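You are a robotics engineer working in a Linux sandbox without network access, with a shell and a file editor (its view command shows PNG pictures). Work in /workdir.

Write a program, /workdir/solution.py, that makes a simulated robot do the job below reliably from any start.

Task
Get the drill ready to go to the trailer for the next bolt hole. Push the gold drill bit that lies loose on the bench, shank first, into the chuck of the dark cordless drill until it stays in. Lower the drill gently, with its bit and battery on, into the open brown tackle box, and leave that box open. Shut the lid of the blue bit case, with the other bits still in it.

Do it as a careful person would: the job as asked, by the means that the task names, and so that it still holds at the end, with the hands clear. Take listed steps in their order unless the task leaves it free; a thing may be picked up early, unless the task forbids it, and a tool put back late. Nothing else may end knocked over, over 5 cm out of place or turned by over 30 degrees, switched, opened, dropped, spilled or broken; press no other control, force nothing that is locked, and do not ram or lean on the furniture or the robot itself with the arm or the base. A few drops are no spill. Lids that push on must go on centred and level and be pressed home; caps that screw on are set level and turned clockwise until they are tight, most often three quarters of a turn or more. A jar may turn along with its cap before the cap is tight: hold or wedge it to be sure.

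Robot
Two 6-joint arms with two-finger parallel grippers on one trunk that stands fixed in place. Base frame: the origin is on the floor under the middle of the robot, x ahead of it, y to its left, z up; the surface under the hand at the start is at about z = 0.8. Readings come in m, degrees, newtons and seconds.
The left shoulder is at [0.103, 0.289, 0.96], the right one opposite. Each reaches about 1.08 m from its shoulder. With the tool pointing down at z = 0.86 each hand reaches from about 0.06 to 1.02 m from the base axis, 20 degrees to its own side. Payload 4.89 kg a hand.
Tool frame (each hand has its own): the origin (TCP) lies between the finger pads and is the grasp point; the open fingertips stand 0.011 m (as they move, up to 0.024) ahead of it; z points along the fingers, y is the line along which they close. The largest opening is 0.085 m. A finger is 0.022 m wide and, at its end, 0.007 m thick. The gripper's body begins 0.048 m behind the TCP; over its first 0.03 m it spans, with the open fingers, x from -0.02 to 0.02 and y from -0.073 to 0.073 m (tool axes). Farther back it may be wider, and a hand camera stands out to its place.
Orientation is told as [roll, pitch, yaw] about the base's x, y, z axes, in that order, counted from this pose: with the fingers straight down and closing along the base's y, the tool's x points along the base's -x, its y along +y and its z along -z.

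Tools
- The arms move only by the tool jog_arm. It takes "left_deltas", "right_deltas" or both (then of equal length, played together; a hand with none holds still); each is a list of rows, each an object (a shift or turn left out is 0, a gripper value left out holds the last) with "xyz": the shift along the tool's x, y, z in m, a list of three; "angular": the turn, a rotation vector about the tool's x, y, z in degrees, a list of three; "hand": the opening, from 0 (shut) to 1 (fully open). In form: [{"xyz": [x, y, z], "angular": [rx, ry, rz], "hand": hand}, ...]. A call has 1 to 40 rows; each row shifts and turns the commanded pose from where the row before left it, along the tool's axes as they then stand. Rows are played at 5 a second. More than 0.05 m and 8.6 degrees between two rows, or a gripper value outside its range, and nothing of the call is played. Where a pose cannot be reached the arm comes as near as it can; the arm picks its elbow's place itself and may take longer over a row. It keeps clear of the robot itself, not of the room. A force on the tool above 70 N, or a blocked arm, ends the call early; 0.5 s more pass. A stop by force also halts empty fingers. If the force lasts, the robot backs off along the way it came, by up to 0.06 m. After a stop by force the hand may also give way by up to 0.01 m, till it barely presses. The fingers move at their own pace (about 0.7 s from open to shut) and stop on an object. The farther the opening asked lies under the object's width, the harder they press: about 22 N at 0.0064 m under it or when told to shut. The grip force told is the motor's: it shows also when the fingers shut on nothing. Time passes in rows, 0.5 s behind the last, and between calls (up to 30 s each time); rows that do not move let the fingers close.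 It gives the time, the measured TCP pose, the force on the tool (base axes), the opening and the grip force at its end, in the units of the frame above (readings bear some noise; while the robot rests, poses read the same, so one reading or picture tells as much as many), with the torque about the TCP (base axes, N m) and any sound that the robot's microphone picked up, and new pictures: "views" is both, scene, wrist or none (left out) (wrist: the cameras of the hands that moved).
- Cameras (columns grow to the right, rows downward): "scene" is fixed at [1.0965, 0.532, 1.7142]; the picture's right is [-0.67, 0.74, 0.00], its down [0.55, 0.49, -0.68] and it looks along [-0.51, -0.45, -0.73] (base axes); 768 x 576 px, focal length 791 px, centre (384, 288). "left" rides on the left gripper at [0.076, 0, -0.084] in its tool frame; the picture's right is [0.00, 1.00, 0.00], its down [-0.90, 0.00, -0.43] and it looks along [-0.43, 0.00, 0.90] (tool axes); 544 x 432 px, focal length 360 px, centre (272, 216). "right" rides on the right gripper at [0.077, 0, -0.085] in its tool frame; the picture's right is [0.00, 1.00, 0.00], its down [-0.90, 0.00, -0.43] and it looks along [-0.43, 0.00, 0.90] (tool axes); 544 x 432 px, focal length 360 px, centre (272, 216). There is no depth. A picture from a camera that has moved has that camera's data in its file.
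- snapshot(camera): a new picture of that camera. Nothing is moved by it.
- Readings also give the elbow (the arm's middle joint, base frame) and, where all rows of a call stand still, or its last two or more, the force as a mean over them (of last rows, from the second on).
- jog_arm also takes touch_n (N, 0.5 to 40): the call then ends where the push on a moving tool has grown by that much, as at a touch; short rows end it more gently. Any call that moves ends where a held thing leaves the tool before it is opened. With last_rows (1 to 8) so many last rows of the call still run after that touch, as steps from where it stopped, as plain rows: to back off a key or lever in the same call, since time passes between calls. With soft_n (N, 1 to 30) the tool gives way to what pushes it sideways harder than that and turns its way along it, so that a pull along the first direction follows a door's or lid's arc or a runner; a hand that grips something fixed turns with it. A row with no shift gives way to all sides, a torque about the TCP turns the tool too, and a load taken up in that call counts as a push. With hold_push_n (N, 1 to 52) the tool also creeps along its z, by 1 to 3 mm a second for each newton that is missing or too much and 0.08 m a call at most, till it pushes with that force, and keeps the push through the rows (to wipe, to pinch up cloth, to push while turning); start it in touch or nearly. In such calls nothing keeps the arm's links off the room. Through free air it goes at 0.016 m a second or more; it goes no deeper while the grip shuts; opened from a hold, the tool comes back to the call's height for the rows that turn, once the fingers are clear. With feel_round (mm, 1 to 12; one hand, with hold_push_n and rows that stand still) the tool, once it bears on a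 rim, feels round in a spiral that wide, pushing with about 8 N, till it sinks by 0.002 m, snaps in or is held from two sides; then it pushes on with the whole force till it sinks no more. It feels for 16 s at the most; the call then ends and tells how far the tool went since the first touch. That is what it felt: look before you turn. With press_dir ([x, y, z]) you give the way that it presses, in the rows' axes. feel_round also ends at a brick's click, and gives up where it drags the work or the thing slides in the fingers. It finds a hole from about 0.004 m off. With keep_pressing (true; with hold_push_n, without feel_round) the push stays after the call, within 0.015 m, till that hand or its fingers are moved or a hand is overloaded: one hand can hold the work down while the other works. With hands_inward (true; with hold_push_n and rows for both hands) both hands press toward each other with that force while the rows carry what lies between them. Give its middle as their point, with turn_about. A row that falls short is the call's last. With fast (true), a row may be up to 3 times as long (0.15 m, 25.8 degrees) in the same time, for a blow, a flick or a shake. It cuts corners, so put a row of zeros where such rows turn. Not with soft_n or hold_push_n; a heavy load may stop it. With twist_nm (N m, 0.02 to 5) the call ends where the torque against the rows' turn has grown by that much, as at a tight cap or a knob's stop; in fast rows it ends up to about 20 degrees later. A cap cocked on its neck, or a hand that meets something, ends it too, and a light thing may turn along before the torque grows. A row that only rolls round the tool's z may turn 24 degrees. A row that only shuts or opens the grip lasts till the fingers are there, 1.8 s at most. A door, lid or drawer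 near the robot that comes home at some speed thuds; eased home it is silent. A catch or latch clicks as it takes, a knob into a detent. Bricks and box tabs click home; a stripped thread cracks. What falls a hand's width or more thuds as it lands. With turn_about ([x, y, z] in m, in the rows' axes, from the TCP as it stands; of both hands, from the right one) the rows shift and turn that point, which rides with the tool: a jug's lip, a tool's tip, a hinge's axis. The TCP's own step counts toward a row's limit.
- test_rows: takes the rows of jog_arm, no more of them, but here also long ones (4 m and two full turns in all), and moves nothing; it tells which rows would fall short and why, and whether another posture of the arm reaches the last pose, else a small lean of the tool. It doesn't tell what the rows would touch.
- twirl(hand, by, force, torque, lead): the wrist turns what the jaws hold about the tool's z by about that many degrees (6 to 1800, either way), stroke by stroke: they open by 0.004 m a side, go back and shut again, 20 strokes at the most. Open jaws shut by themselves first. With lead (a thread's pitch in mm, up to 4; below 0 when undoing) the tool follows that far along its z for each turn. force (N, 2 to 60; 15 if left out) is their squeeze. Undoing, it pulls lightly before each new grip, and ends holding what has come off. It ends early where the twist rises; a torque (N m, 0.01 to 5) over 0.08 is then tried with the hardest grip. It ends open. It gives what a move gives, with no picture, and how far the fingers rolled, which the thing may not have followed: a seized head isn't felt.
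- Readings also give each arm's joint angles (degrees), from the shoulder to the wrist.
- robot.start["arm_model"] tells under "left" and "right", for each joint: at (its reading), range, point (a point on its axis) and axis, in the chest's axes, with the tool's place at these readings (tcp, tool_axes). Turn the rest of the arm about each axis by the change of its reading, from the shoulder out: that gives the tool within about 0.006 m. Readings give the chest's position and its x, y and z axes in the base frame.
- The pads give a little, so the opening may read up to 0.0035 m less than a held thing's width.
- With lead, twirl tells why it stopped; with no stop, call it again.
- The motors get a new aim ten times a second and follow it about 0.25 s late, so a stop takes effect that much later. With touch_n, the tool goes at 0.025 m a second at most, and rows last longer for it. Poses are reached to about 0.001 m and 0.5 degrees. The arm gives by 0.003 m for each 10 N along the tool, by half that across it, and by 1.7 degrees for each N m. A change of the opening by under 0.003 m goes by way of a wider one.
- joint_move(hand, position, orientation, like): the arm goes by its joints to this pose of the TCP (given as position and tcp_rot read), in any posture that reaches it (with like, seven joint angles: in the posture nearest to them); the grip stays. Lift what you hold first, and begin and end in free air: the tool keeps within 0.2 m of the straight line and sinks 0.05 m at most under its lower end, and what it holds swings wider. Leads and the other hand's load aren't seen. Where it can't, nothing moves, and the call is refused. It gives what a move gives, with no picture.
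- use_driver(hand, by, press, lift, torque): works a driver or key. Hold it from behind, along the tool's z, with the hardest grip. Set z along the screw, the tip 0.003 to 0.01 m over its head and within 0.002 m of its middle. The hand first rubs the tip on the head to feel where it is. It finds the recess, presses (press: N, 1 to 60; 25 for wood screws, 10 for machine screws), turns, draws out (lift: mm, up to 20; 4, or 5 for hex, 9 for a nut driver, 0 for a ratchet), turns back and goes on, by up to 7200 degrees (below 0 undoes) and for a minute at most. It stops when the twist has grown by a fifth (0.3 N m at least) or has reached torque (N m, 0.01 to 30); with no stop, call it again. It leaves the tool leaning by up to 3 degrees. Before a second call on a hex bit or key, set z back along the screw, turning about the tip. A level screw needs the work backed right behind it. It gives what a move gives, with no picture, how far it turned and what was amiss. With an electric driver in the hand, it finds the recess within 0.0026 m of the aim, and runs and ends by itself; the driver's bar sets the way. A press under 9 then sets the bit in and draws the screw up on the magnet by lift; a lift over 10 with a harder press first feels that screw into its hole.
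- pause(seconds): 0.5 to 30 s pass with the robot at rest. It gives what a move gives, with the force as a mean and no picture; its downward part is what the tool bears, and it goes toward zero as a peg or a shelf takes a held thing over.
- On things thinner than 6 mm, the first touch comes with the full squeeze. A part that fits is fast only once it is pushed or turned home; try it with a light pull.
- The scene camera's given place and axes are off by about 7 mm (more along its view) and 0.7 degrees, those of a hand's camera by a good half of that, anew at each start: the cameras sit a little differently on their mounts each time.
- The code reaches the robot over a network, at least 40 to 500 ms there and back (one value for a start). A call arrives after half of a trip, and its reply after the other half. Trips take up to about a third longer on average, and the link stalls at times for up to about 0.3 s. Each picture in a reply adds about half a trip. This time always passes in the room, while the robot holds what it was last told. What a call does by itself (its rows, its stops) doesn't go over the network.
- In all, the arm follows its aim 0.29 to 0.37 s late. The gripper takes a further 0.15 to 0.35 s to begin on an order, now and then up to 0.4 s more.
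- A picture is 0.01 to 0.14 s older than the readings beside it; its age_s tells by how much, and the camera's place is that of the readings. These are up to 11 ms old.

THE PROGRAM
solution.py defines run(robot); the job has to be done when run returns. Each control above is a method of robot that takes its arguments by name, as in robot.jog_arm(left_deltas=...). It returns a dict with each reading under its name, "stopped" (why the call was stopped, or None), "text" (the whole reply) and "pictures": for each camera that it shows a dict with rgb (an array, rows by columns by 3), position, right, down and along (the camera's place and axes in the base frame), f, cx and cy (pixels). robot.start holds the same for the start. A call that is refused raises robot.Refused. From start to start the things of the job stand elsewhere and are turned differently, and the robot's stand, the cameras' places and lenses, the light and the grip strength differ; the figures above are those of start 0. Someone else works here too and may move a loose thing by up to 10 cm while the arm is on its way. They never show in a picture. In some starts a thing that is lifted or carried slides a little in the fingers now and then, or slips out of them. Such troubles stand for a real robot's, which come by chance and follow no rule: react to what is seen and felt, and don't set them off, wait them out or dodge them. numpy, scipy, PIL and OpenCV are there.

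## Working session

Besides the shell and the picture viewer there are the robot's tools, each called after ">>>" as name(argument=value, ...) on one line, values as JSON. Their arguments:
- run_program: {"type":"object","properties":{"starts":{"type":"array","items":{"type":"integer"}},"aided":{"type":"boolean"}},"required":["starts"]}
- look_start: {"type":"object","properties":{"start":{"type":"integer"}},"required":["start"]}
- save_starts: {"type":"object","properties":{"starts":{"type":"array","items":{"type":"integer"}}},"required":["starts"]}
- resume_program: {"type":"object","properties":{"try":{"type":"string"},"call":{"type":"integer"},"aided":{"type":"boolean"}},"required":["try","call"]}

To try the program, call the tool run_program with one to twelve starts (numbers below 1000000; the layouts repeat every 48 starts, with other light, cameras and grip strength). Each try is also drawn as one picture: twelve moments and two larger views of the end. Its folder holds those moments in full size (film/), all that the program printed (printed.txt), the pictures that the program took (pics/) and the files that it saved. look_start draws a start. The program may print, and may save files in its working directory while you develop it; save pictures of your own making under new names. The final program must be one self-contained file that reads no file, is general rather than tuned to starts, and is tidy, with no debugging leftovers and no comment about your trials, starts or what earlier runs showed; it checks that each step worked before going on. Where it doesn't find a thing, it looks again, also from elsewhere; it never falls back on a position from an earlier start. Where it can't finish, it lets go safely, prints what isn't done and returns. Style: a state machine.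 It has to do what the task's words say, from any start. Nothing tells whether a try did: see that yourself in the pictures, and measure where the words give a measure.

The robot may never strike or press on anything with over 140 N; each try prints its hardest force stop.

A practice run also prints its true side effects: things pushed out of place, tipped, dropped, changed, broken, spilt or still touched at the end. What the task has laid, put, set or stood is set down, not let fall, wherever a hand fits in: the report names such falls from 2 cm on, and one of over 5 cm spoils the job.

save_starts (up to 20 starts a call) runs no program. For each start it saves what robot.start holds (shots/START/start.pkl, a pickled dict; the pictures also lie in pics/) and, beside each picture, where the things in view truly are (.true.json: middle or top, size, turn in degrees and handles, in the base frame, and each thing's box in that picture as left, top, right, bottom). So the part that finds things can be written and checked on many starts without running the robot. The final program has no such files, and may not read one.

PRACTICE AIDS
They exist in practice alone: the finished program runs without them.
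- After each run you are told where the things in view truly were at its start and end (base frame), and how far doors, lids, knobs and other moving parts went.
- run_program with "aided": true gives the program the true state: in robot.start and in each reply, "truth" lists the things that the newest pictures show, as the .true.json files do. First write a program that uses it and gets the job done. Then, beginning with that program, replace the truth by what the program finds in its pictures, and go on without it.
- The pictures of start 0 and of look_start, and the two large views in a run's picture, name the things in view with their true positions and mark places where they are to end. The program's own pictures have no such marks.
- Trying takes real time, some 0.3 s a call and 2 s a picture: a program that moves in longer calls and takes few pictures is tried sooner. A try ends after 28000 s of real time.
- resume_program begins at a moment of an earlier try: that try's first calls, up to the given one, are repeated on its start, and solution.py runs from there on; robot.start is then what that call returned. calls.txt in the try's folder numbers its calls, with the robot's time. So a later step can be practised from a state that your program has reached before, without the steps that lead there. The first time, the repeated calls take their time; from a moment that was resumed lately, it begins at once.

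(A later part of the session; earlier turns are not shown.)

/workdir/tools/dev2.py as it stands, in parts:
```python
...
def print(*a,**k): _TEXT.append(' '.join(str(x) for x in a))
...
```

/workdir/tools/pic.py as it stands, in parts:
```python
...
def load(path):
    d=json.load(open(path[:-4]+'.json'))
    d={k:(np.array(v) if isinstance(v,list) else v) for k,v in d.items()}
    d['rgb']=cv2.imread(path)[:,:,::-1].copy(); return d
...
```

```bash
cd /workdir; grep -v "^      \(box\|# \)" runs/056_start372911/log.txt | cut -c1-200; echo ------; grep -v "^      \(box\|# \)" runs/056_start418521/log.txt | cut -c1-200
```

```text
[0] t=0 get_ready
       cpu 0
[4] t=8 survey
[32] t=70 decide
[32] t=70 pick_bit
[56] t=139 present_bit
[64] t=155 insert_bit
   [77] stop: stopped in row 23 (right hand): the force on the tool changed by as much as was asked; the commanded pose now 
        touch_n 3 f [0.2 0.2 1.6] tq [ 0.02 -0.01 -0.01] w 0.0093 g 42.7 q [ 13.9  39.2   0.  104.  208.3  30.2 -36.4]
[81] t=199 press_bit
   [83] heard: snap
[84] t=204 try_bit
[92] t=223 survey
[124] t=300 decide
[125] t=304 take_drill
[144] t=354 carry_drill
[156] t=399 set_drill_down
   [160] stop: stopped in row 12 (right hand): the force on the tool changed by as much as was asked; the commanded pose now 
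        touch_n 5 f [ -0.5  -1.3 -10.8] tq [0.32 0.07 0.02] w 0.0431 g 42.8 q [  9.1  53.    0.   49.4  95.8  84.9 -86.5]
   [167] CHUCK 0.3 2.9
[170] t=447 survey
[216] t=557 decide
[217] t=561 shut_case
   [232] heard: thud
   [233] stop: stopped in row 10 (left hand): the force on the tool changed by as much as was asked; the commanded pose now l
        touch_n 5 f [0.6 0.3 1.1] tq [0.   0.01 0.01] w 0.0 g 33.1 q [ -4.3  41.3   0.   86.1 145.5  70.4 134.5]
[236] t=619 survey
[282] t=729 decide
The job is done.
calls 283 setbacks 0 t 733
------
[0] t=0 get_ready
       cpu 0
[4] t=8 survey
[31] t=57 decide
[33] t=80 take_drill
[50] t=126 carry_drill
[55] t=136 set_drill_down
   [57] stop: stopped in row 24 (left hand): the force on the tool changed by as much as was asked; the commanded pose now l
        touch_n 5 f [ -0.3   0.1 -11.5] tq [-0.09 -0.12 -0.01] w 0.043 g 42.4 q [ 16.3  16.7   0.  119.8 140.9  89.2  -9.2]
[65] t=165 survey
[92] t=214 decide
[93] t=220 pick_bit
[115] t=262 present_bit
   [116] stop: stopped in row 15 (right hand): the held thing left the tool; the commanded pose is now the measured one
        touch_n None f [ 0.1  0.8 -1.2] tq [ 0.03 -0.05 -0.01] w 0.0 g 32.0 q [ 32.2  14.9   0.  101.4 142.1  79.7 -85.7]
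   [116] heard: thud
Setback: stopped in row 15 (right hand): the held thing left the tool; the commanded pose is now the measured one
[116] t=267 recover
[117] t=268 survey
[148] t=338 decide
[150] t=345 take_drill
[169] t=402 carry_drill
[174] t=410 set_drill_down
   [176] stop: stopped in row 25 (left hand): the force on the tool changed by as much as was asked; the commanded pose now l
        touch_n 5 f [  0.6  -1.3 -12.2] tq [ 0.11 -0.12 -0.05] w 0.0434 g 42.8 q [ 24.9   6.7   0.  131.8 139.3  94.1  79.5]
[184] t=439 survey
[211] t=488 decide
[212] t=494 pick_bit
[231] t=533 present_bit
[240] t=549 insert_bit
   [259] stop: stopped in row 23 (left hand): the force on the tool changed by as much as was asked; the commanded pose now l
        touch_n 3 f [-0.5 -1.5  1.8] tq [-0.02  0.04 -0.02] w 0.0092 g 42.8 q [-23.2  -3.7   0.  127.4  66.1  31.7  18.8]
[262] t=596 press_bit
   [263] heard: snap
[264] t=598 try_bit
[270] t=611 survey
[298] t=662 decide
[300] t=667 take_drill
[318] t=707 carry_drill
[329] t=747 set_drill_down
   [331] stop: stopped in row 5 (right hand): the force on the tool changed by as much as was asked; the commanded pose now l
        touch_n 5 f [  0.2  -0.6 -13. ] tq [0.18 0.04 0.02] w 0.0432 g 42.4 q [  8.5  47.5   0.   40.2  78.3  86.4 -90.5]
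   [334] stop: stopped in row 20 (right hand): the force on the tool changed by as much as was asked; the commanded pose now 
        touch_n 5 f [ -0.6  -1.5 -10.5] tq [0.35 0.11 0.06] w 0.0432 g 43.1 q [  8.7  50.3   0.   56.   97.8  86.  -94.8]
   [339] CHUCK 0.4 13.1
[343] t=791 survey
[387] t=879 decide
[388] t=882 shut_case
   [403] heard: thud
   [404] stop: stopped in row 11 (left hand): the force on the tool changed by as much as was asked; the commanded pose now l
        touch_n 5 f [ 0.7 -0.2  0.8] tq [ 0.03  0.03 -0.01] w 0.0 g 33.2 q [ -7.4  37.    0.   93.8 147.6  69.4 130.7]
[407] t=933 survey
[451] t=1023 decide
The job is done.
calls 452 setbacks 1 t 1027
```

```bash
cd /workdir; cat > tmp/p16.py <<'E'
import pickle,sys,numpy as np
np.set_printoptions(precision=2,suppress=True,linewidth=200)
L=pickle.load(open(sys.argv[1]+'/log.pkl','rb')); a,b=int(sys.argv[2]),int(sys.argv[3]); h=sys.argv[4]
for e in L:
    if e['kind']=='call' and a<=e['n']<=b:
        r=e['r']; kw=e['kw']
        ch=[t for t in r.get('truth') or [] if t['name']=='drill chuck']
        print(e['n'],e['name'],[k[:4] for k in kw if 'deltas' in k],kw.get('touch_n',''),'t%.0f'%r.get('time_s',0),np.round(r.get(h+'_position',0),3),np.round(r.get(h+'_tcp_rot',0)),'f',np.array(r.get(h+'_ft_force',0)),'tq',np.array(r.get(h+'_torque',0)),r.get(h+'_gripper_width'),('CH %.1f %s'%(ch[0]['now'],np.round(ch[0]['pivot'],3)) if ch and e['name']=='snapshot' else ''))
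E
python3 tmp/p16.py runs/056_start418521 312 343 right; python3 tmp/p16.py runs/056_start372911 138 170 right
```

```text
312 jog_arm ['righ'] 5 t696 [0.39 0.14 0.85] [ 0. -4. 54.] f [0.4 0.4 0.1] tq [ 0.02  0.02 -0.01] 0.0614 
313 jog_arm ['righ'] 5 t698 [0.39 0.14 0.85] [ 0. -4. 55.] f [-0.8  0.1  0.5] tq [0. 0. 0.] 0.0614 
314 jog_arm ['righ'] 5 t699 [0.39 0.14 0.85] [ 0. -4. 55.] f [-0.2  0.   0.3] tq [-0.01 -0.04 -0.04] 0.0614 
315 jog_arm ['righ']  t701 [0.39 0.14 0.85] [ 0. -4. 55.] f [-1.2  0.2  1.7] tq [-0.09  0.46  0.05] 0.0432 
316 jog_arm ['righ'] 21.0 t705 [0.39 0.14 0.91] [ 0. -4. 54.] f [  0.3   0.5 -13. ] tq [ 0.1  -0.07  0.  ] 0.0432 
317 pause []  t707 [0.39 0.14 0.91] [ 0. -4. 54.] f [  1.4  -0.2 -12.4] tq [ 0.08 -0.08  0.05] 0.0432 
318 snapshot []  t0 0 0 f 0 tq 0 None CH 0.0 [0.42 0.19 1.03]
319 jog_arm ['righ']  t718 [0.44 0.14 1.13] [-9. -4. 82.] f [ -0.2   0.4 -13.2] tq [ 0.11 -0.08 -0.01] 0.0432 
320 jog_arm ['righ']  t721 [0.47 0.18 1.34] [-18. -30.  84.] f [  0.1   0.  -13.5] tq [ 0.25 -0.11 -0.03] 0.0432 
321 jog_arm ['righ']  t725 [0.45 0.18 1.56] [-36. -55. 100.] f [ -0.1  -0.6 -13. ] tq [ 0.31 -0.15 -0.02] 0.0432 
322 jog_arm ['righ']  t729 [0.51 0.14 1.63] [-35. -69.  94.] f [  0.4   0.6 -12.3] tq [ 0.28 -0.12 -0.03] 0.0432 
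323 jog_arm ['righ']  t733 [0.67 0.08 1.49] [-22. -53.  71.] f [ -0.3   0.  -14. ] tq [ 0.27 -0.21  0.05] 0.0432 
324 jog_arm ['righ']  t736 [ 0.8  -0.04  1.34] [-16. -34.  58.] f [ -0.3  -0.1 -13. ] tq [ 0.2  -0.23  0.02] 0.0432 
325 jog_arm ['righ']  t740 [ 0.79 -0.12  1.15] [-2. -3. 82.] f [  0.2   0.7 -12.7] tq [ 0.19 -0.05  0.02] 0.0432 
326 jog_arm ['righ'] 6 t746 [ 0.8  -0.16  1.07] [ 9. -3. 94.] f [  0.4  -0.5 -13.2] tq [0.16 0.05 0.04] 0.0432 
327 pause []  t747 [ 0.8  -0.16  1.07] [ 9. -3. 94.] f [ -0.3  -0.4 -12.4] tq [0.19 0.03 0.  ] 0.0432 
328 snapshot []  t0 0 0 f 0 tq 0 None CH 0.7 [ 0.81 -0.1   1.18]
329 snapshot []  t0 0 0 f 0 tq 0 None CH 0.7 [ 0.81 -0.1   1.18]
330 jog_arm ['righ'] 5 t752 [ 0.8  -0.16  1.01] [ 9. -3. 97.] f [ -0.5  -0.1 -13.4] tq [0.18 0.04 0.03] 0.0432 
331 jog_arm ['righ'] 5 t754 [ 0.79 -0.16  1.01] [ 9. -4. 98.] f [  0.2  -0.6 -13. ] tq [0.18 0.04 0.02] 0.0432 
332 jog_arm ['righ'] 5 t757 [ 0.79 -0.16  0.96] [  9.  -4. 100.] f [ -0.3   0.  -13.3] tq [0.19 0.05 0.  ] 0.0432 
333 jog_arm ['righ'] 5 t761 [ 0.79 -0.16  0.9 ] [ 9. -4. 99.] f [ -0.1   0.  -13.1] tq [ 0.17  0.05 -0.01] 0.0432 
334 jog_arm ['righ'] 5 t766 [ 0.8  -0.15  0.87] [  8.  -5. 103.] f [ -0.6  -1.5 -10.5] tq [0.35 0.11 0.06] 0.0432 
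335 jog_arm ['righ']  t768 [ 0.8  -0.15  0.87] [  8.  -5. 103.] f [  0.7  -1.7 -11.3] tq [ 0.39  0.08 -0.01] 0.0432 
336 jog_arm ['righ']  t770 [ 0.8  -0.15  0.87] [  8.  -5. 103.] f [-0.1 -0.4 -7.2] tq [ 0.05 -0.13  0.02] 0.0432 
337 jog_arm ['righ']  t771 [ 0.8  -0.15  0.87] [  8.  -5. 103.] f [ 0.6 -0.1 -3.6] tq [ 0.61  0.07 -0.09] 0.0432 
338 jog_arm ['righ']  t773 [ 0.79 -0.15  0.87] [  7.  -5. 103.] f [ 1.4 -1.6 -1.8] tq [ 0.44 -0.17 -0.05] 0.0432 
339 jog_arm ['righ']  t776 [ 0.8  -0.15  0.87] [  8.  -5. 103.] f [ 0.6 -2.9  0.8] tq [0.3  0.   0.05] 0.062 
340 jog_arm ['righ'] 8.0 t780 [ 0.8  -0.17  0.9 ] [  9.  -4. 103.] f [-0.1  0.1  0.3] tq [0.   0.   0.01] 0.062 
341 jog_arm ['righ'] 8.0 t784 [ 0.8  -0.18  0.95] [  9.  -4. 103.] f [-0.3  0.1  0.5] tq [-0.01  0.    0.  ] 0.062 
342 jog_arm ['righ'] 8.0 t787 [ 0.8 -0.2  1. ] [  9.  -5. 103.] f [-0.8  0.2  0.4] tq [-0.01 -0.01 -0.04] 0.062 
343 jog_arm ['righ'] 8.0 t791 [ 0.81 -0.21  1.05] [  9.  -5. 103.] f [0.1 0.  0.5] tq [-0.01  0.02 -0.04] 0.062 
138 jog_arm ['righ'] 5 t342 [0.58 0.13 0.85] [ -0.  -5. -53.] f [ 0.5 -0.1 -0.2] tq [-0.01  0.    0.  ] 0.0619 
139 jog_arm ['righ'] 5 t343 [0.59 0.13 0.85] [  0.  -4. -52.] f [ 0.   0.4 -0.2] tq [ 0.04  0.04 -0.01] 0.0619 
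140 jog_arm ['righ']  t346 [0.59 0.13 0.85] [  0.  -4. -52.] f [ 0.1 -0.7  0.8] tq [-0.1  -0.07 -0.05] 0.0431 
141 jog_arm ['righ'] 21.0 t349 [0.59 0.13 0.88] [ -0.  -4. -52.] f [  0.6  -0.4 -13.6] tq [-0.1  -0.09 -0.02] 0.0431 
142 jog_arm ['righ'] 21.0 t352 [0.58 0.13 0.91] [ -0.  -4. -52.] f [  0.2   0.4 -13.3] tq [-0.12 -0.09  0.01] 0.0431 
143 pause []  t354 [0.58 0.13 0.91] [ -0.  -4. -52.] f [  0.5  -0.1 -13.5] tq [-0.08 -0.07 -0.01] 0.0431 
144 snapshot []  t0 0 0 f 0 tq 0 None CH -0.2 [0.62 0.08 1.03]
145 jog_arm ['left']  t356 [0.58 0.13 0.91] [ -0.  -4. -52.] f [ -0.5   0.6 -13.8] tq [-0.09 -0.09  0.02] 0.0431 
146 jog_arm ['righ'] 6 t367 [0.59 0.12 1.  ] [ -2.  -7. -28.] f [ -0.1  -0.3 -12.5] tq [-0.09 -0.11 -0.02] 0.0431 
147 jog_arm ['righ']  t371 [0.57 0.06 1.23] [-13.  -5.  32.] f [  0.   -0.6 -13. ] tq [-0.03 -0.1   0.01] 0.0431 
148 jog_arm ['righ']  t376 [ 0.62 -0.07  1.39] [-16. -20.  36.] f [ -0.2  -0.1 -13.3] tq [ 0.   -0.19  0.02] 0.0431 
149 jog_arm ['righ']  t380 [ 0.69 -0.26  1.54] [  6. -50. -10.] f [  0.6  -0.5 -13.4] tq [-0.03 -0.31 -0.02] 0.0431 
150 jog_arm ['righ']  t384 [ 0.73 -0.32  1.54] [ 14. -54. -20.] f [  0.3  -0.5 -13.5] tq [-0.02 -0.32 -0.02] 0.0431 
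151 jog_arm ['righ']  t389 [ 0.81 -0.21  1.33] [ -5. -30.  22.] f [  0.3   0.1 -14.3] tq [ 0.08 -0.29 -0.01] 0.0431 
152 jog_arm ['righ']  t393 [ 0.82 -0.15  1.13] [-1. -4. 75.] f [  0.9  -0.1 -13.8] tq [ 0.23 -0.07 -0.06] 0.0431 
153 jog_arm ['righ'] 6 t398 [ 0.82 -0.15  1.07] [ 6. -4. 90.] f [ -0.4  -0.3 -13.9] tq [ 0.24  0.   -0.03] 0.0431 
154 pause []  t399 [ 0.82 -0.15  1.07] [ 6. -4. 90.] f [  0.6   0.5 -12.2] tq [ 0.24 -0.02 -0.02] 0.0431 
155 snapshot []  t0 0 0 f 0 tq 0 None CH 0.3 [ 0.83 -0.09  1.17]
156 snapshot []  t0 0 0 f 0 tq 0 None CH 0.3 [ 0.83 -0.09  1.17]
157 jog_arm ['righ'] 5 t405 [ 0.82 -0.15  1.01] [ 7. -4. 90.] f [  0.3   0.  -13.3] tq [0.29 0.04 0.02] 0.0431 
158 jog_arm ['righ'] 5 t409 [ 0.82 -0.14  0.96] [ 7. -4. 96.] f [ -0.1   1.1 -13.3] tq [0.3  0.03 0.01] 0.0431 
159 jog_arm ['righ'] 5 t413 [ 0.82 -0.14  0.9 ] [ 7. -4. 96.] f [  1.3   0.3 -13.5] tq [0.3  0.06 0.02] 0.0431 
160 jog_arm ['righ'] 5 t417 [ 0.82 -0.14  0.88] [ 7. -5. 95.] f [ -0.5  -1.3 -10.8] tq [0.32 0.07 0.02] 0.0431 
161 jog_arm ['righ']  t419 [ 0.82 -0.14  0.88] [ 7. -5. 95.] f [-0.4 -1.6 -9.6] tq [0.46 0.02 0.02] 0.0431 
162 jog_arm ['righ']  t421 [ 0.82 -0.14  0.88] [ 7. -5. 95.] f [ 0.7 -2.3 -6.8] tq [0.71 0.1  0.  ] 0.0431 
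163 jog_arm ['righ']  t423 [ 0.82 -0.14  0.88] [ 7. -5. 95.] f [-0.2 -1.4 -6.5] tq [ 0.72  0.09 -0.01] 0.0431 
164 jog_arm ['righ']  t425 [ 0.82 -0.14  0.88] [ 7. -6. 95.] f [-0.9 -3.7 -2.9] tq [0.91 0.1  0.08] 0.0431 
165 jog_arm ['righ']  t428 [ 0.82 -0.14  0.88] [ 7. -6. 95.] f [-0.5 -2.8 -3.4] tq [ 1.01  0.07 -0.01] 0.0431 
166 jog_arm ['righ']  t430 [ 0.82 -0.14  0.88] [ 7. -6. 95.] f [ 0.2 -2.4 -1.3] tq [1.16 0.05 0.01] 0.0431 
167 jog_arm ['righ']  t434 [ 0.82 -0.14  0.88] [ 7. -5. 95.] f [-0.6 -6.7  1.3] tq [ 0.67 -0.04  0.05] 0.0623 
168 jog_arm ['righ'] 8.0 t438 [ 0.82 -0.16  0.93] [ 8. -4. 96.] f [ 0.6  0.4 -0.5] tq [-0.02  0.01  0.01] 0.0623 
169 jog_arm ['righ'] 8.0 t443 [ 0.82 -0.18  0.99] [ 7. -4. 95.] f [-0.9  0.4 -0.5] tq [-0.01  0.02 -0.02] 0.0623 
170 jog_arm ['righ'] 8.0 t447 [ 0.83 -0.2   1.05] [ 7. -4. 96.] f [-0.5  0.9  0.5] tq [ 0.    0.05 -0.02] 0.0623 
```

```bash
cd /workdir; cat src/h_tasks.py
```

```text
# ======================================================================================
# Grasps and places: the ways to do each step, and which of them has the most room.
# ======================================================================================

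BIT_OPENING, STAND_OFF, ARMS_APART = 0.026, 0.045, 0.025
MOVE_COST = 9.0
HANDLE_MIDDLE = np.array([0, -0.109, -0.114])


def other_hand(hand):
    return HANDS[hand == "left"]


def hand_over(hand, x, y, z, yaw, pitch):
    """A tool pose for the left hand, or its mirror image for the right hand."""
    side = -INWARD[hand]
    return pose((x, side * y, z)) @ turn(EZ, side * yaw) @ turn(EY, -pitch) @ pose(rotation=TOOL_DOWN)


PARKED = {hand: hand_over(hand, 0.30, 0.44, 1.38, -42, 18) for hand in HANDS}


def raised(poses, heights, way=EZ):
    """Poses shifted by each of several distances, along a new last axis."""
    return pose(np.multiply.outer(heights, way)) @ poses[..., None, :, :]


def shortage(room):
    """The cost of having little room."""
    return np.where(room < 0, np.inf, 6 * np.maximum(1 - room / 0.008, 0) + 2 * np.maximum(1 - room / 0.025, 0))


def least(options):
    """The cheapest of (cost, result) pairs; the result is None if none has a finite cost."""
    return min([(np.inf, None), *options], key=lambda pair: pair[0])


def cheapest(costs, check, tries=12):
    """Puts options, cheapest first, to a check that gives a further cost and a result; it tries more
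    of them while none has passed. Gives the least total cost and its result."""
    best = (np.inf, None)
    for count, flat in enumerate(np.argsort(costs, axis=None)[:5 * tries]):
        index = np.unravel_index(flat, costs.shape)
        if costs[index] < best[0] - 3.5 and (count < tries or np.isinf(best[0])):
            more, result = check(*index)
            best = least([best, (costs[index] + more, result)])
    return best


def bit_grasps(bit):
    """Tool poses that pinch the lying bit, and a cost for each."""
    grasps, costs = [], []
    for (side, far), (tilt, askew), (along, off) in itertools.product(
            ((1, 0), (-1, 5)), ((0, 0), (8, 0.5), (-8, 1)), ((0.056, 0), (0.046, 0.5), (0.068, 1), (0.082, 4))):
        spot = apply(bit, along * EZ) + (0.001 - BIT_RADIUS + PAD_HALF_WIDTH * np.sin(np.radians(abs(tilt)))) * EZ
        grasps.append(aimed(spot, -EZ, -side * bit[:3, 2]) @ turn(EY, side * tilt) @ pose(-fingertip(0.009) * EZ))
        costs.append(far + askew + off)
    return np.array(grasps), np.array(costs)


@dataclass(frozen=True)
class Grip:
    """A hold on the drill's handle: the tool's pose and the way by which it leaves, in the drill's frame;
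    how far that way goes; the handle's width there, and the fingers' opening before they shut."""

    tool: np.ndarray
    way: np.ndarray
    reach: float
    width: float
    opening: float


def handle_grip(around, lean, facing, short, veer, *sizes):
    """The grip that comes down the z of a frame in the handle, leaning and stopping short of its origin."""
    tool = around @ turn(EX, -lean) @ aimed((0, 0, 0), -EZ, -facing * EY) @ pose(-short * EZ)
    return Grip(tool, (around @ turn(EX, -veer))[:3, 2], *sizes)


FRONT_GRIP = handle_grip(pose(HANDLE_MIDDLE), 14.5, 1, 0.016, 3, 0.13, 0.044, 0.062)
GRIPS = [FRONT_GRIP] + [handle_grip(pose((0, -0.104, -0.105)) @ turn(EX, -3.6) @ turn(EY, roll),
                                    lean, facing, 0.0, lean, 0.09, 0.067, FULL_OPENING)
                        for roll in (-90, 90) for facing in (-1, 1) for lean in (8, 18)]


@dataclass(frozen=True)
class Hold:
    """How a hand gets to the drill and takes it from a place, or leaves it there: the tool's tracks
    away from that place, empty and loaded."""

    hand: str
    grip: Grip
    drill: Thing
    empty: np.ndarray
    loaded: np.ndarray


def box_places(box, roll, pitch):
    """Places of the drill on its back in the box, by yaw and shift; its poses as it touches down there
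    with a tilt from which it rights itself; and the gaps that it leaves to the walls."""
    points = np.vstack(DRILL_HULLS + [spindle((BIT_LENGTH - CHUCK_DEPTH, BIT_RADIUS))])
    lying = DRILL_RESTS[ON_BACK]
    pivot = apply(lying, HANDLE_MIDDLE) * (1, 1, 0) + BENCH_Z * EZ
    tilted = turn(EY, roll, pivot) @ turn(EX, pitch, pivot) @ lying
    tilted = pose((BOX_FLOOR - apply(tilted, points)[:, 2].min()) * EZ) @ tilted
    yaws = np.arange(0, 360, 8)
    spread = apply(turn(EZ, yaws), np.vstack([apply(lying, points), apply(tilted, points)]))[..., :2]
    low, high = spread.min(axis=1)[:, None], spread.max(axis=1)[:, None]
    shifts = np.array(list(itertools.product(np.arange(-5, 6) * 0.011, np.arange(-2, 3) * 0.012)))
    gaps = ((BOX_X - BOX_WALL, BOX_Y - BOX_WALL) - (high - low) / 2 - np.abs(shifts)).min(axis=2)
    spots = (shifts - (low + high) / 2) @ box.frame[:2, :2].T + box.frame[:2, 3]
    places = np.dstack([spots, np.broadcast_to(box.place[2] + yaws[:, None], gaps.shape)])
    return places, placed(places) @ tilted, gaps


def lid_tracks(case):
    """Tracks of the shut fingers that come down behind the case's lid and push it shut, and a cost for each.
    The fingertips lead, keep to one spot of the lid and avoid its tab, so that its edge does not catch on them."""
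    tip, tracks, costs = fingertip(0), [], []
    arc = apply(case_lid(np.linspace(case.place[3], 0, 17)), (0.12, 0, 0.005)) - PAD_HALF_WIDTH * EX
    behind = apply(case_lid(case.place[3]), (0.16, 0, 0.03))[0] - PAD_HALF_WIDTH
    start = np.array([min(behind, arc[0][0]), 0, arc[0][2]]) + 0.015 * EZ * (case.place[3] < 85)
    spots = np.array([start + 0.08 * EZ, start + 0.04 * EZ, start, *arc])
    for (aside, off), (lean, askew), (lead, blunt), facing in itertools.product(
            ((0.052, 0), (-0.052, 0), (0, 3)), ((0, 0), (20, 1), (-20, 1)), ((26, 0), (13, 2), (0, 5)), (1, -1)):
        higher = 0.00015 * abs(lean) + PAD_HALF_WIDTH * np.sin(np.radians(lead))
        tools = aimed(spots + (0, aside, higher), -(turn(EX, lean) @ turn(EY, -lead))[:3, 2], facing * EX)
        tracks.append(case.frame @ tools @ pose(-tip * EZ))
        costs.append(off + askew + blunt)
    return np.array(tracks), np.array(costs)


@dataclass(frozen=True)
class Scene:
    """The things as last seen. `bit` is None while no loose bit is seen;
    `fitted` tells whether it stands in the chuck; `mishaps` lists hands and where they came to grief."""

    wood: Thing
    box: Thing
    case: Thing
    drill: Thing
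    bit: Thing = None
    fitted: bool = False
    mishaps: tuple = ()

    def drill_blocks(self, drill):
        return drill.blocks + moved([BIT_BLOCK] * self.fitted, drill.frame @ SEATED)

    def drill_spheres(self, frame=np.eye(4)):
        return carried(np.vstack([DRILL_SPHERES] + [carried(BIT_SPHERES, SEATED)] * self.fitted), frame)

    def space(self, hand, opening, other=None, skip=(), extra=(), low=False, touched=(), load=()):
        """The room for one arm, with the other one parked or at a given pose. With `low`, the fingers
        and the load may meet the bench top."""
        partner = other_hand(hand)
        top, *blocks = self.wood.blocks + self.box.blocks + list(extra)
        blocks += grown(arm_blocks(partner, PARKED[partner] if other is None else other), ARMS_APART)
        blocks += [] if "case" in skip else self.case.blocks
        blocks += [] if "drill" in skip else self.drill_blocks(self.drill)
        return Space(hand, blocks + [top] * (not low), opening, load, [top] * low + list(touched),
                     [tool for whose, tool in self.mishaps if whose == hand])

    def over_bench(self, points):
        """How far, as seen from above, points lie from the bench's end and from the backboard, box and case."""
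        below = points * (1, 1, 0) + (BENCH_Z + 0.01) * EZ
        gaps = sphere_gaps(below[:, None], 0.0, self.wood.blocks[1:] + self.box.blocks + self.case.blocks)
        return np.minimum(gaps.min(axis=1), apply(inverse(self.wood.frame), points)[:, 0])

    def best_insertion(self, hand, held, start):
        """The cost and the tool pose that holds the bit's end in the chuck's mouth, coming from a pose."""
        tools = self.drill.frame @ turn(EZ, np.arange(0, 360, 10)) @ inverse(held)
        track = raised(tools, [-CHUCK_DEPTH - 0.004, 0, STAND_OFF], self.drill.frame[:3, 2])
        track = np.concatenate([track, track[:, :1] @ pose(-0.045 * EZ)], axis=1)
        travel = np.abs(joints_for(hand, tools) - joints_for(hand, start[None])).max(axis=1)
        costs = shortage(self.space(hand, BIT_OPENING).room_at(track).min(axis=1)) + np.nan_to_num(travel / 90) ** 2
        return costs.min(), tools[costs.argmin()]

    def best_bit_grasp(self):
        """The cost, and the hand and its track up from the lying bit, such that it can be put into the chuck."""
        if self.bit is None:
            return np.inf, None
        grasps, own = bit_grasps(self.bit.frame)
        spaces = [self.space(hand, BIT_OPENING, low=True) for hand in HANDS]

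        def check(h, k):
            cost, _ = self.best_insertion(HANDS[h], inverse(grasps[k]) @ self.bit.frame, grasps[k])
            track, room = spaces[h].escape(grasps[k] @ pose(-0.02 * EZ), EZ, 0.06 * np.isfinite(cost))
            return cost + shortage(room) / 2, (HANDS[h], np.array([grasps[k], *track]))

        return cheapest(own + np.array([shortage(space.room_at(grasps)) for space in spaces]), check, tries=30)

    def best_bit_place(self, hand, held):
        """The track up from a free place on the bench where a hand can lay the bit down; None if there is none."""
        grid = list(itertools.product(np.arange(0.08, 0.4, 0.04), np.arange(-0.5, -0.05, 0.04), range(0, 360, 30)))
        tracks = raised(self.wood.frame @ placed(grid) @ BIT_RESTS[0] @ inverse(held), np.arange(5) * 0.025)
        room = self.space(hand, BIT_OPENING, low=True, load=carried(BIT_SPHERES, held)).room_at(tracks).min(axis=1)
        costs = shortage(room - 0.01) + 4 * np.linalg.norm(tracks[:, 0, :2, 3] - self.drill.frame[:2, 3], axis=1)
        costs[self.in_box(tracks[:, 0], (0, 0, 0))] = np.inf
        return tracks[costs.argmin()] if np.isfinite(costs.min()) else None

    def handling_costs(self, hand, grip, frames):
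        """Rough costs of holding the drill at poses."""
        nose = self.drill_spheres(inverse(grip.tool))[[0, -2, -1] if self.fitted else [0]]
        space = self.space(hand, grip.opening, skip=["drill"], low=True, load=nose)
        afar = joints_for(hand, frames @ pose(grip.reach * grip.way) @ grip.tool)
        return shortage(np.where(np.isnan(afar).any(axis=1), -1, space.room_at(frames @ grip.tool)))

    def hold(self, hand, grip, drill, frame=None):
        """The cost and the tracks of taking or leaving the drill; `frame` is its pose in the hand there."""
        tool, inside = (drill.frame if frame is None else frame) @ grip.tool, self.in_box(drill.frame)
        slim = grown(self.drill_blocks(drill), -0.009 if frame is None else -0.014)
        empty, room = self.space(hand, grip.opening, skip=["drill"], extra=slim, low=True).escape(
            tool, drill.frame[:3, :3] @ grip.way, grip.reach + 0.07 * inside)
        load = self.drill_spheres(inverse(grip.tool)) - (0, 0, 0, 0.014 * (drill is self.drill))
        loaded, more = self.space(hand, grip.width, skip=["drill"], low=True, load=load).escape(
            tool, EZ, 0.21 if inside else 0.06)
        return shortage(min(room, more)), Hold(hand, grip, drill, empty, loaded)

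    def in_box(self, frames, point=HANDLE_MIDDLE):
        """Whether a point of a thing, as a rule the drill's handle, is in the box at poses."""
        return np.all(np.abs(apply(inverse(self.box.frame) @ frames, point)[..., :2]) < (BOX_X, BOX_Y), axis=-1)

    def best_stowing(self, hand, grip=FRONT_GRIP):
        """The cost and the hold of leaving the drill in the box."""
        costs, options = [], []
        for roll, pitch in itertools.product((0, 7, -7, 13, -13, 18, -18), (0, 4, -4, 8, -8)):
            places, frames, gaps = box_places(self.box, roll, pitch)
            tilt = (roll / 6) ** 2 + (pitch / 3) ** 2
            cost = np.where(gaps > 0.008, tilt + np.maximum(0.024 - gaps, 0) * 300, np.inf)
            tried = cost < min(costs, default=np.inf) + 6
            cost[tried] += self.handling_costs(hand, grip, frames[tried])
            cost[~tried] = np.inf
            for yaw, shift in enumerate(cost.argmin(axis=1)):
                costs.append(cost[yaw, shift])
                options.append((Thing("drill", tuple(places[yaw, shift])), frames[yaw, shift]))
        return cheapest(np.array(costs), lambda k: self.hold(hand, grip, *options[k]))

    def bench_places(self, rest):
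        """Free places for the drill on the near part of the bench, and a cost for each. A loose bit
        that is not seen is taken to lie under the drill."""
        grid = list(itertools.product(np.arange(0.05, 0.42, 0.045), np.arange(-0.52, -0.05, 0.045), range(0, 360, 20)))
        frames = self.wood.frame @ placed(grid) @ pose(-apply(DRILL_RESTS[rest], HANDLE_MIDDLE) * (1, 1, 0))
        own = self.drill_spheres()
        spheres = apply(frames @ DRILL_RESTS[rest], own[:, :3])
        along = apply(inverse(self.wood.frame), spheres[:, spheres[0, :, 2] < BENCH_Z + 0.05])[..., 0]
        others = self.wood.blocks[1:] + self.case.blocks + self.box.blocks
        if not self.fitted:
            others += grown(self.drill.blocks, 0.02) if self.bit is None else grown(self.bit.blocks, 0.01)
        room = sphere_gaps(spheres, own[:, 3], others).min(axis=1) - 0.01
        on_bench = (along.min(axis=1) > 0.025) & (along.max(axis=1) < 0.45)
        free = (room > 0) & on_bench & ~self.in_box(frames @ DRILL_RESTS[rest])
        yaws = np.degrees(np.arctan2(frames[:, 1, 0], frames[:, 0, 0]))
        drills = [Thing("drill", tuple(place), rest) for place in np.column_stack([frames[:, :2, 3], yaws])[free]]
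        return drills, 3 * np.maximum(1 - room[free] / 0.05, 0)

    def takes(self):
        """For each hand and grip with which the drill can be taken where it lies, the cost and the hold."""
        takes = [self.hold(hand, grip, self.drill) for hand in HANDS for grip in GRIPS]
        return [(cost, hold) for cost, hold in takes if np.isfinite(cost)]

    def best_restaging(self, takes, stowing):
        """The cost of moving the drill on the bench and doing the rest from there, and the two holds of
        that move. A drill that lies on its side is first stood upright, from where it can be laid on its back."""
        rest = ON_BACK if self.drill.rest in (ON_BACK, UPRIGHT) else UPRIGHT
        takes = [(cost, take) for cost, take in takes if rest == UPRIGHT or take.grip is FRONT_GRIP]
        drills, crowded = self.bench_places(rest)
        if not drills or not takes:
            return np.inf, None
        frames = np.array([drill.frame for drill in drills])
        later = replace(self, fitted=self.fitted or rest == ON_BACK)
        onward = np.array([later.handling_costs(hand, FRONT_GRIP, frames) + (stowing[hand][0] if rest == ON_BACK else 0)
                           for hand in HANDS])
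        usable = np.isfinite(onward).any(axis=0)
        costs = np.full((len(takes), len(drills)), np.inf)
        for row, (cost, take) in zip(costs, takes):
            row[usable] = MOVE_COST + cost + self.handling_costs(take.hand, take.grip, frames[usable])

        def check(k, place):
            take, drill = takes[k][1], drills[place]
            cost, leave = self.hold(take.hand, take.grip, drill)
            if np.isfinite(cost):
                cost += later.hold(HANDS[onward[:, place].argmin()], FRONT_GRIP, drill)[0] / 2
            if np.isfinite(cost) and rest == ON_BACK and self.bit is not None:
                cost += replace(self, drill=drill).best_bit_grasp()[0]
            return cost, (take, leave)

        return cheapest(costs + crowded + onward.min(axis=0), check)

    def stowings(self):
        """For each hand, the cost and the hold of leaving the fitted drill in the box."""
        return {hand: replace(self, fitted=True).best_stowing(hand) for hand in HANDS}

    def best_leaving(self, take, bench_only):
        """The hold of leaving the drill that is already in the hand: in the box, else on the bench."""
        stowing = self.stowings()
        ready = self.fitted and self.drill.rest == ON_BACK and not bench_only
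        return least([stowing[take.hand]] * ready + [(50, self.hold(take.hand, take.grip, self.drill)[1])]
                     + [(cost, move[1]) for cost, move in [self.best_restaging([(0, take)], stowing)] if move])[1]

    def best_move(self):
        """The two holds of the drill's next move, or None if the bit should be fitted first or nothing can be done."""
        fitted, stowing = replace(self, fitted=True), self.stowings()
        best = (np.inf, None)
        if self.drill.rest == ON_BACK:
            best = least([(cost + stowing[take.hand][0], (take, stowing[take.hand][1]))
                          for cost, take in fitted.takes()])
            if not self.fitted:
                best = (best[0] + self.best_bit_grasp()[0], None)
        if best[0] > MOVE_COST + least(stowing.values())[0] + 6:
            best = least([best, self.best_restaging(self.takes(), stowing)])
        return best[1]
```

```bash
cd /workdir; cat src/c_things.py src/b_arm.py
```

```text
# ======================================================================================
# The things of the job: their sizes and shapes, each in its own frame. Blocks stand for them
# in planning; hulls (the corners of convex parts) stand for them in pictures.
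# ======================================================================================

BENCH_Z = 0.8


def slab(low, high, rounding=0.0, frame=np.eye(4)):
    """The hull of a cuboid whose edges along z are rounded."""
    angles = np.radians(np.add.outer([0, 90, 180, 270], [0, 45, 90] if rounding else [45])).ravel()
    around = np.column_stack([np.cos(angles), np.sin(angles)])
    quarter = np.repeat([(1, 1), (0, 1), (0, 0), (1, 0)], len(around) // 4, axis=0)
    rim = np.where(quarter, np.subtract(high[:2], rounding), np.add(low[:2], rounding)) + rounding * around
    return apply(frame, [(x, y, z) for z in (low[2], high[2]) for x, y in rim])


def spindle(*stations, y=0.0):
    """The hull of a round body along z, from its (z, radius) stations."""
    return np.array([(radius * np.cos(a), y + radius * np.sin(a), z)
                     for z, radius in stations for a in np.arange(12) * np.pi / 6])


def prism(half_width, *outline):
    """The hull of an outline in (y, z), drawn out to both sides along x."""
    return np.array([(x, y, z) for x in (-half_width, half_width) for y, z in outline])


# The bench's frame lies at the inner foot of its backboard's free end; x runs along that board.
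# Its blocks are the top, the backboard and the steel post.
BENCH_TOP = slab((0.0, -0.80, BENCH_Z), (1.3, 0.0, BENCH_Z))
BOARD_HULLS = [slab((0, 0, BENCH_Z), (1.3, 0.025, BENCH_Z + 0.15))]
BENCH_BLOCKS = [block((-0.3, -1.2, 0.6), (2, 0.3, BENCH_Z)),
                block((-0.005, -0.005, 0.6), (2, 0.03, BENCH_Z + 0.155)),
                block((0.70, -0.40, BENCH_Z), (0.88, -0.26, BENCH_Z + 0.28))]

# The box's frame lies under its middle; x points to its hinge.
# Its blocks are the four walls, and the open lid with its tab and its handle.
BOX_X, BOX_Y, BOX_WALL, BOX_FLOOR, BOX_RIM = 0.130, 0.150, 0.004, BENCH_Z + 0.004, BENCH_Z + 0.19
BOX_LID = pose((0.127, 0, BOX_RIM + 0.015)) @ turn(EY, 98)
BOX_HULLS = [slab((-0.129, -0.149, BENCH_Z), (0.129, 0.149, BOX_RIM), 0.018),
             slab((-0.260, -0.147, -0.012), (0.0, 0.147, -0.002), 0.008, BOX_LID)]
BOX_BLOCKS = [block((-BOX_X, -BOX_Y, BENCH_Z), (BOX_WALL - BOX_X, BOX_Y, BOX_RIM)),
              block((BOX_X - BOX_WALL, -BOX_Y, BENCH_Z), (BOX_X + 0.005, BOX_Y, BOX_RIM + 0.015)),
              block((-BOX_X, -BOX_Y, BENCH_Z), (BOX_X, BOX_WALL - BOX_Y, BOX_RIM)),
              block((-BOX_X, BOX_Y - BOX_WALL, BENCH_Z), (BOX_X, BOX_Y, BOX_RIM)),
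              block((-0.266, -BOX_Y, -0.016), (0.004, BOX_Y, 0.004), BOX_LID),
              block((-0.282, -0.04, -0.016), (-0.25, 0.04, 0.004), BOX_LID),
              block((-0.145, -0.072, 0.0), (-0.112, 0.072, 0.048), BOX_LID)]

# The case's frame lies under the middle of its hinge; x points to its front.
CASE_HINGE, CASE_DEPTH, CASE_HALF = np.array([0, 0, BENCH_Z + 0.02]), 0.143, 0.085


def case_lid(angle):
    return pose(CASE_HINGE) @ turn(EY, -angle)


def case_hulls(angle):
    return [slab((0.003, -CASE_HALF, BENCH_Z), (CASE_DEPTH, CASE_HALF, BENCH_Z + 0.02), 0.014),
            slab((0.003, -CASE_HALF, 0.0), (CASE_DEPTH, CASE_HALF, 0.005), 0.010, case_lid(angle))]


def case_blocks(angle):
    return [block((-0.005, -0.088, BENCH_Z), (0.17, 0.088, BENCH_Z + 0.025)),
            block((0.0, -0.088, -0.004), (0.160, 0.088, 0.010), case_lid(angle))]


# The drill's frame lies in the chuck's mouth: z points out of the chuck, y away from the battery.
DRILL_HULLS = [
    spindle((0.0, 0.012), (-0.010, 0.017)),
    spindle((-0.010, 0.018), (-0.018, 0.020), (-0.053, 0.020)),
    spindle((-0.053, 0.023), (-0.080, 0.026)),
    spindle((-0.080, 0.027), (-0.100, 0.029), (-0.170, 0.028), (-0.181, 0.020), y=0.001),
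    slab((-0.017, -0.137, 0.020), (0.017, -0.091, 0.135), 0.016, turn(EX, 90)),
    prism(0.008, (-0.065, -0.090), (-0.065, -0.072), (-0.030, -0.066), (-0.030, -0.090)),
    prism(0.031, (-0.154, -0.124), (-0.154, -0.024), (-0.143, -0.027), (-0.135, -0.065), (-0.135, -0.124)),
    prism(0.037, (-0.205, -0.116), (-0.205, 0.001), (-0.180, 0.001), (-0.154, -0.027), (-0.154, -0.116))]
DRILL_BLOCKS = [
    block((-0.016, -0.016, -0.030), (0.016, 0.016, 0.0), rounding=0.008),
    block((-0.021, -0.021, -0.075), (0.021, 0.021, -0.008), rounding=0.015),
    block((-0.027, -0.027, -0.100), (0.027, 0.027, -0.052), rounding=0.015),
    block((-0.029, -0.030, -0.182), (0.029, 0.036, -0.080), rounding=0.015),
    block((-0.014, -0.040, -0.090), (0.014, -0.025, -0.058)),
    block((-0.031, -0.037, -0.106), (0.031, -0.027, -0.092)),
    block((-0.008, -0.066, -0.090), (0.008, -0.040, -0.070)),
    block((-0.031, -0.154, -0.125), (0.031, -0.131, -0.055)),
    block((-0.031, -0.154, -0.055), (0.031, -0.138, -0.024)),
    block((-0.037, -0.205, -0.116), (0.037, -0.154, -0.027)),
    block((-0.037, -0.205, -0.030), (0.037, -0.180, 0.001)),
    block((-0.037, -0.037, -0.020), (0.037, 0.0, 0.002), pose((0, -0.155, -0.026)) @ turn(EX, -45))]
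DRILL_HANDLE = block((-0.0215, -0.140, -0.138), (0.0215, -0.020, -0.072), rounding=0.010)
DRILL_SPHERES = np.vstack(
    [beads((0, 0, -0.016), (0, 0, -0.060), 0.021, 3), beads((0, 0.002, -0.085), (0, 0.002, -0.157), 0.031, 5),
     beads((0, -0.045, -0.114), (0, -0.130, -0.114), 0.024, 4)]
    + [beads((x, *a), (x, *b), 0.012, count) for x in (-0.029, 0.029) for a, b, count in
       (((-0.197, -0.108), (-0.197, -0.007), 8), ((-0.182, -0.007), (-0.146, -0.034), 3),
        ((-0.172, -0.108), (-0.144, -0.116), 2))])
# The ways in which the drill can lie: on its back with the chuck up, on either side, or on its battery.
ON_BACK, UPRIGHT = 0, 3
DRILL_RESTS = [pose((0, 0, BENCH_Z + 0.176)) @ turn(EX, 18.9),
               *[pose((0, 0, BENCH_Z + 0.028)) @ turn(EY, side * 90) @ turn(EZ, -side * 3.3) for side in (-1, 1)],
               pose((0, 0, BENCH_Z + 0.205)) @ turn(EX, 90)]

# The bit's frame lies in the end of its shank; z points to its tip.
BIT_LENGTH, BIT_RADIUS, CHUCK_DEPTH = 0.116, 0.0045, 0.022
BIT_HULL = spindle((0, BIT_RADIUS), (BIT_LENGTH - 0.003, BIT_RADIUS), (BIT_LENGTH, 0.001))
BIT_BLOCK = rod((0, 0, 0), BIT_LENGTH * EZ, BIT_RADIUS)
BIT_SPHERES = beads(0.004 * EZ, (BIT_LENGTH - 0.004) * EZ, BIT_RADIUS + 0.002, 10)
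SEATED = pose((0, 0, -CHUCK_DEPTH))
# The loose bit lies on the bench, or in the box if it has fallen there.
BIT_RESTS = [pose((-BIT_LENGTH / 2, 0, floor + BIT_RADIUS)) @ turn(EY, 90) for floor in (BENCH_Z, BOX_FLOOR)]


# ======================================================================================
# The arms: kinematics, and the spheres that stand for their links and hands.
# ======================================================================================

SHOULDER = {"left": np.array([0.06, 0.42, 0.96]), "right": np.array([0.06, -0.42, 0.96])}
INWARD = {"left": -1.0, "right": 1.0}
UPPER_ARM, FOREARM, WRIST_ASIDE, WRIST_AHEAD, WRIST_TO_TCP = 0.425, 0.392, 0.134, 0.1, 0.2421
# The joints' ranges; the wrist's swing toward its own forearm ends sooner than the other way.
JOINT_LOW = {"left": np.array([-160, -88, 10, -60, 35, -172.0]),
             "right": np.array([-160, -88, 10, -60, 14, -172.0])}
JOINT_HIGH = {"left": np.array([160, 108, 156, 220, 166, 172.0]),
              "right": np.array([160, 108, 156, 220, 145, 172.0])}
TOOL_DOWN = np.diag([-1.0, 1.0, -1.0])
FULL_OPENING = 0.085
PAD_HALF_WIDTH = 0.011
CAMERA_MOUNT = aimed((0.0769, 0, -0.08465), (-0.4297, 0, 0.9030), EY)
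ARM_MARGIN, HAND_MARGIN = 0.008, 0.003
# For each link: the two points of `forward` that it joins, its radius and its number of spheres.
LINKS = ((0, 1, 0.056, 8), (1, 2, 0.062, 4), (3, 4, 0.041, 14), (5, 6, 0.043, 6),
         (7, 8, 0.043, 4), (9, 10, 0.042, 5))
LINK_RADII = np.concatenate([np.full(count, radius) for _, _, radius, count in LINKS])


def fingertip(opening):
    """How far the fingertips stand ahead of the TCP at an opening."""
    return 0.0244 - 0.0134 * (opening / FULL_OPENING) ** 2.6


def forward(hand, joints):
    """The tool's poses and the middles of the link spheres for rows of joint angles."""
    heading, lift, elbow, pitch, swing, roll = np.radians(joints).T[..., None]
    out = np.cos(heading) * EX + np.sin(heading) * EY
    left = np.cross(EZ, out)
    inward = INWARD[hand] * left
    upper = SHOULDER[hand] + UPPER_ARM * (np.sin(lift) * out + np.cos(lift) * EZ)
    fore = upper + FOREARM * (np.sin(lift + elbow) * out + np.cos(lift + elbow) * EZ)
    dip = lift + elbow - pitch
    ahead = np.cos(dip) * out - np.sin(dip) * EZ
    bend = fore + WRIST_ASIDE * inward
    wrist = bend + WRIST_AHEAD * ahead
    z = np.sin(swing) * np.cross(left, ahead) + np.cos(swing) * left
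    x = -np.cos(roll) * ahead - np.sin(roll) * np.cross(ahead, z)
    ends = (SHOULDER[hand] + 0.138 * inward, upper + 0.138 * inward, upper, upper + 0.007 * inward,
            fore + 0.007 * inward, fore - 0.015 * inward, bend, bend - 0.015 * ahead, wrist,
            wrist - 0.02 * z, wrist + 0.085 * z)
    links = [np.linspace(ends[a], ends[b], count, axis=1) for a, b, _, count in LINKS]
    return aimed(wrist + WRIST_TO_TCP * z, z, x), np.concatenate(links, axis=1)


def wrist_reach(joints):
    """How far out the wrist stands; where this is small, the arm cannot follow the tool sideways."""
    lift, elbow, pitch = np.radians(joints).T[1:4]
    return UPPER_ARM * np.sin(lift) + FOREARM * np.sin(lift + elbow) + WRIST_AHEAD * np.cos(lift + elbow - pitch)


def joints_for(hand, tools):
    """Joint angles for rows of tool poses; NaN where a pose is out of reach."""
    x, z = tools[:, :3, 0], tools[:, :3, 2]
    wrist = tools[:, :3, 3] - WRIST_TO_TCP * z - SHOULDER[hand]
    with np.errstate(invalid="ignore"):
        reach = np.sqrt(wrist[:, 0] ** 2 + wrist[:, 1] ** 2 - WRIST_ASIDE ** 2)
        heading = np.arctan2(wrist[:, 1], wrist[:, 0]) - np.arctan2(INWARD[hand] * WRIST_ASIDE, reach)
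        out = np.cos(heading)[:, None] * EX + np.sin(heading)[:, None] * EY
        dip = np.arctan2(-np.sum(z * out, 1), -z[:, 2])
        swing = np.arccos(np.sum(z * np.cross(EZ, out), 1))
        far, high = reach - WRIST_AHEAD * np.cos(dip), wrist[:, 2] + WRIST_AHEAD * np.sin(dip)
        elbow = np.arccos((far ** 2 + high ** 2 - UPPER_ARM ** 2 - FOREARM ** 2)
                          / (2 * UPPER_ARM * FOREARM))
    lift = np.arctan2(far, high) - np.arctan2(FOREARM * np.sin(elbow), UPPER_ARM + FOREARM * np.cos(elbow))
    ahead = np.cos(dip)[:, None] * out - np.sin(dip)[:, None] * EZ
    roll = np.arctan2(-np.sum(x * np.cross(ahead, z), 1), -np.sum(x * ahead, 1))
    return np.degrees(np.column_stack([heading, lift, elbow, lift + elbow - dip, swing, roll]))


def hand_spheres(opening):
    """The gripper and its camera as spheres in the tool frame, margins included."""
    tip, half = fingertip(opening), opening / 2
    body = [beads((0, 0, -0.160), (0, 0, -0.128), 0.040, 2),
            beads((0, -0.020, -0.068), (0, 0.020, -0.068), 0.020, 3),
            beads((0, -0.028, -0.094), (0, 0.028, -0.094), 0.020, 3),
            beads((0.026, 0, -0.112), (0.054, 0, -0.116), 0.013, 2),
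            [(0.084, 0, -0.098, 0.021)]]
    fingers = []
    for side in (-1, 1):
        body.append(beads((-0.043, side * 0.009, -0.091), (-0.043, side * 0.009, -0.109), 0.013, 2))
        body.append(beads((0, side * (half + 0.020), tip - 0.053),
                          (0, side * (0.050 + 0.2 * half), -0.061 - 0.5 * half), 0.017, 3))
        for x in (-0.007, 0, 0.007):
            fingers.append([(x, side * (half + 0.004), tip - 0.004, 0.004)])
        for x in (-0.0055, 0.0055):
            fingers.append(beads((x, side * (half + 0.0065), tip - 0.012),
                                 (x, side * (half + 0.008), tip - 0.036), 0.0065, 3))
    return np.vstack([np.vstack(body) + (0, 0, 0, HAND_MARGIN), *fingers])
```

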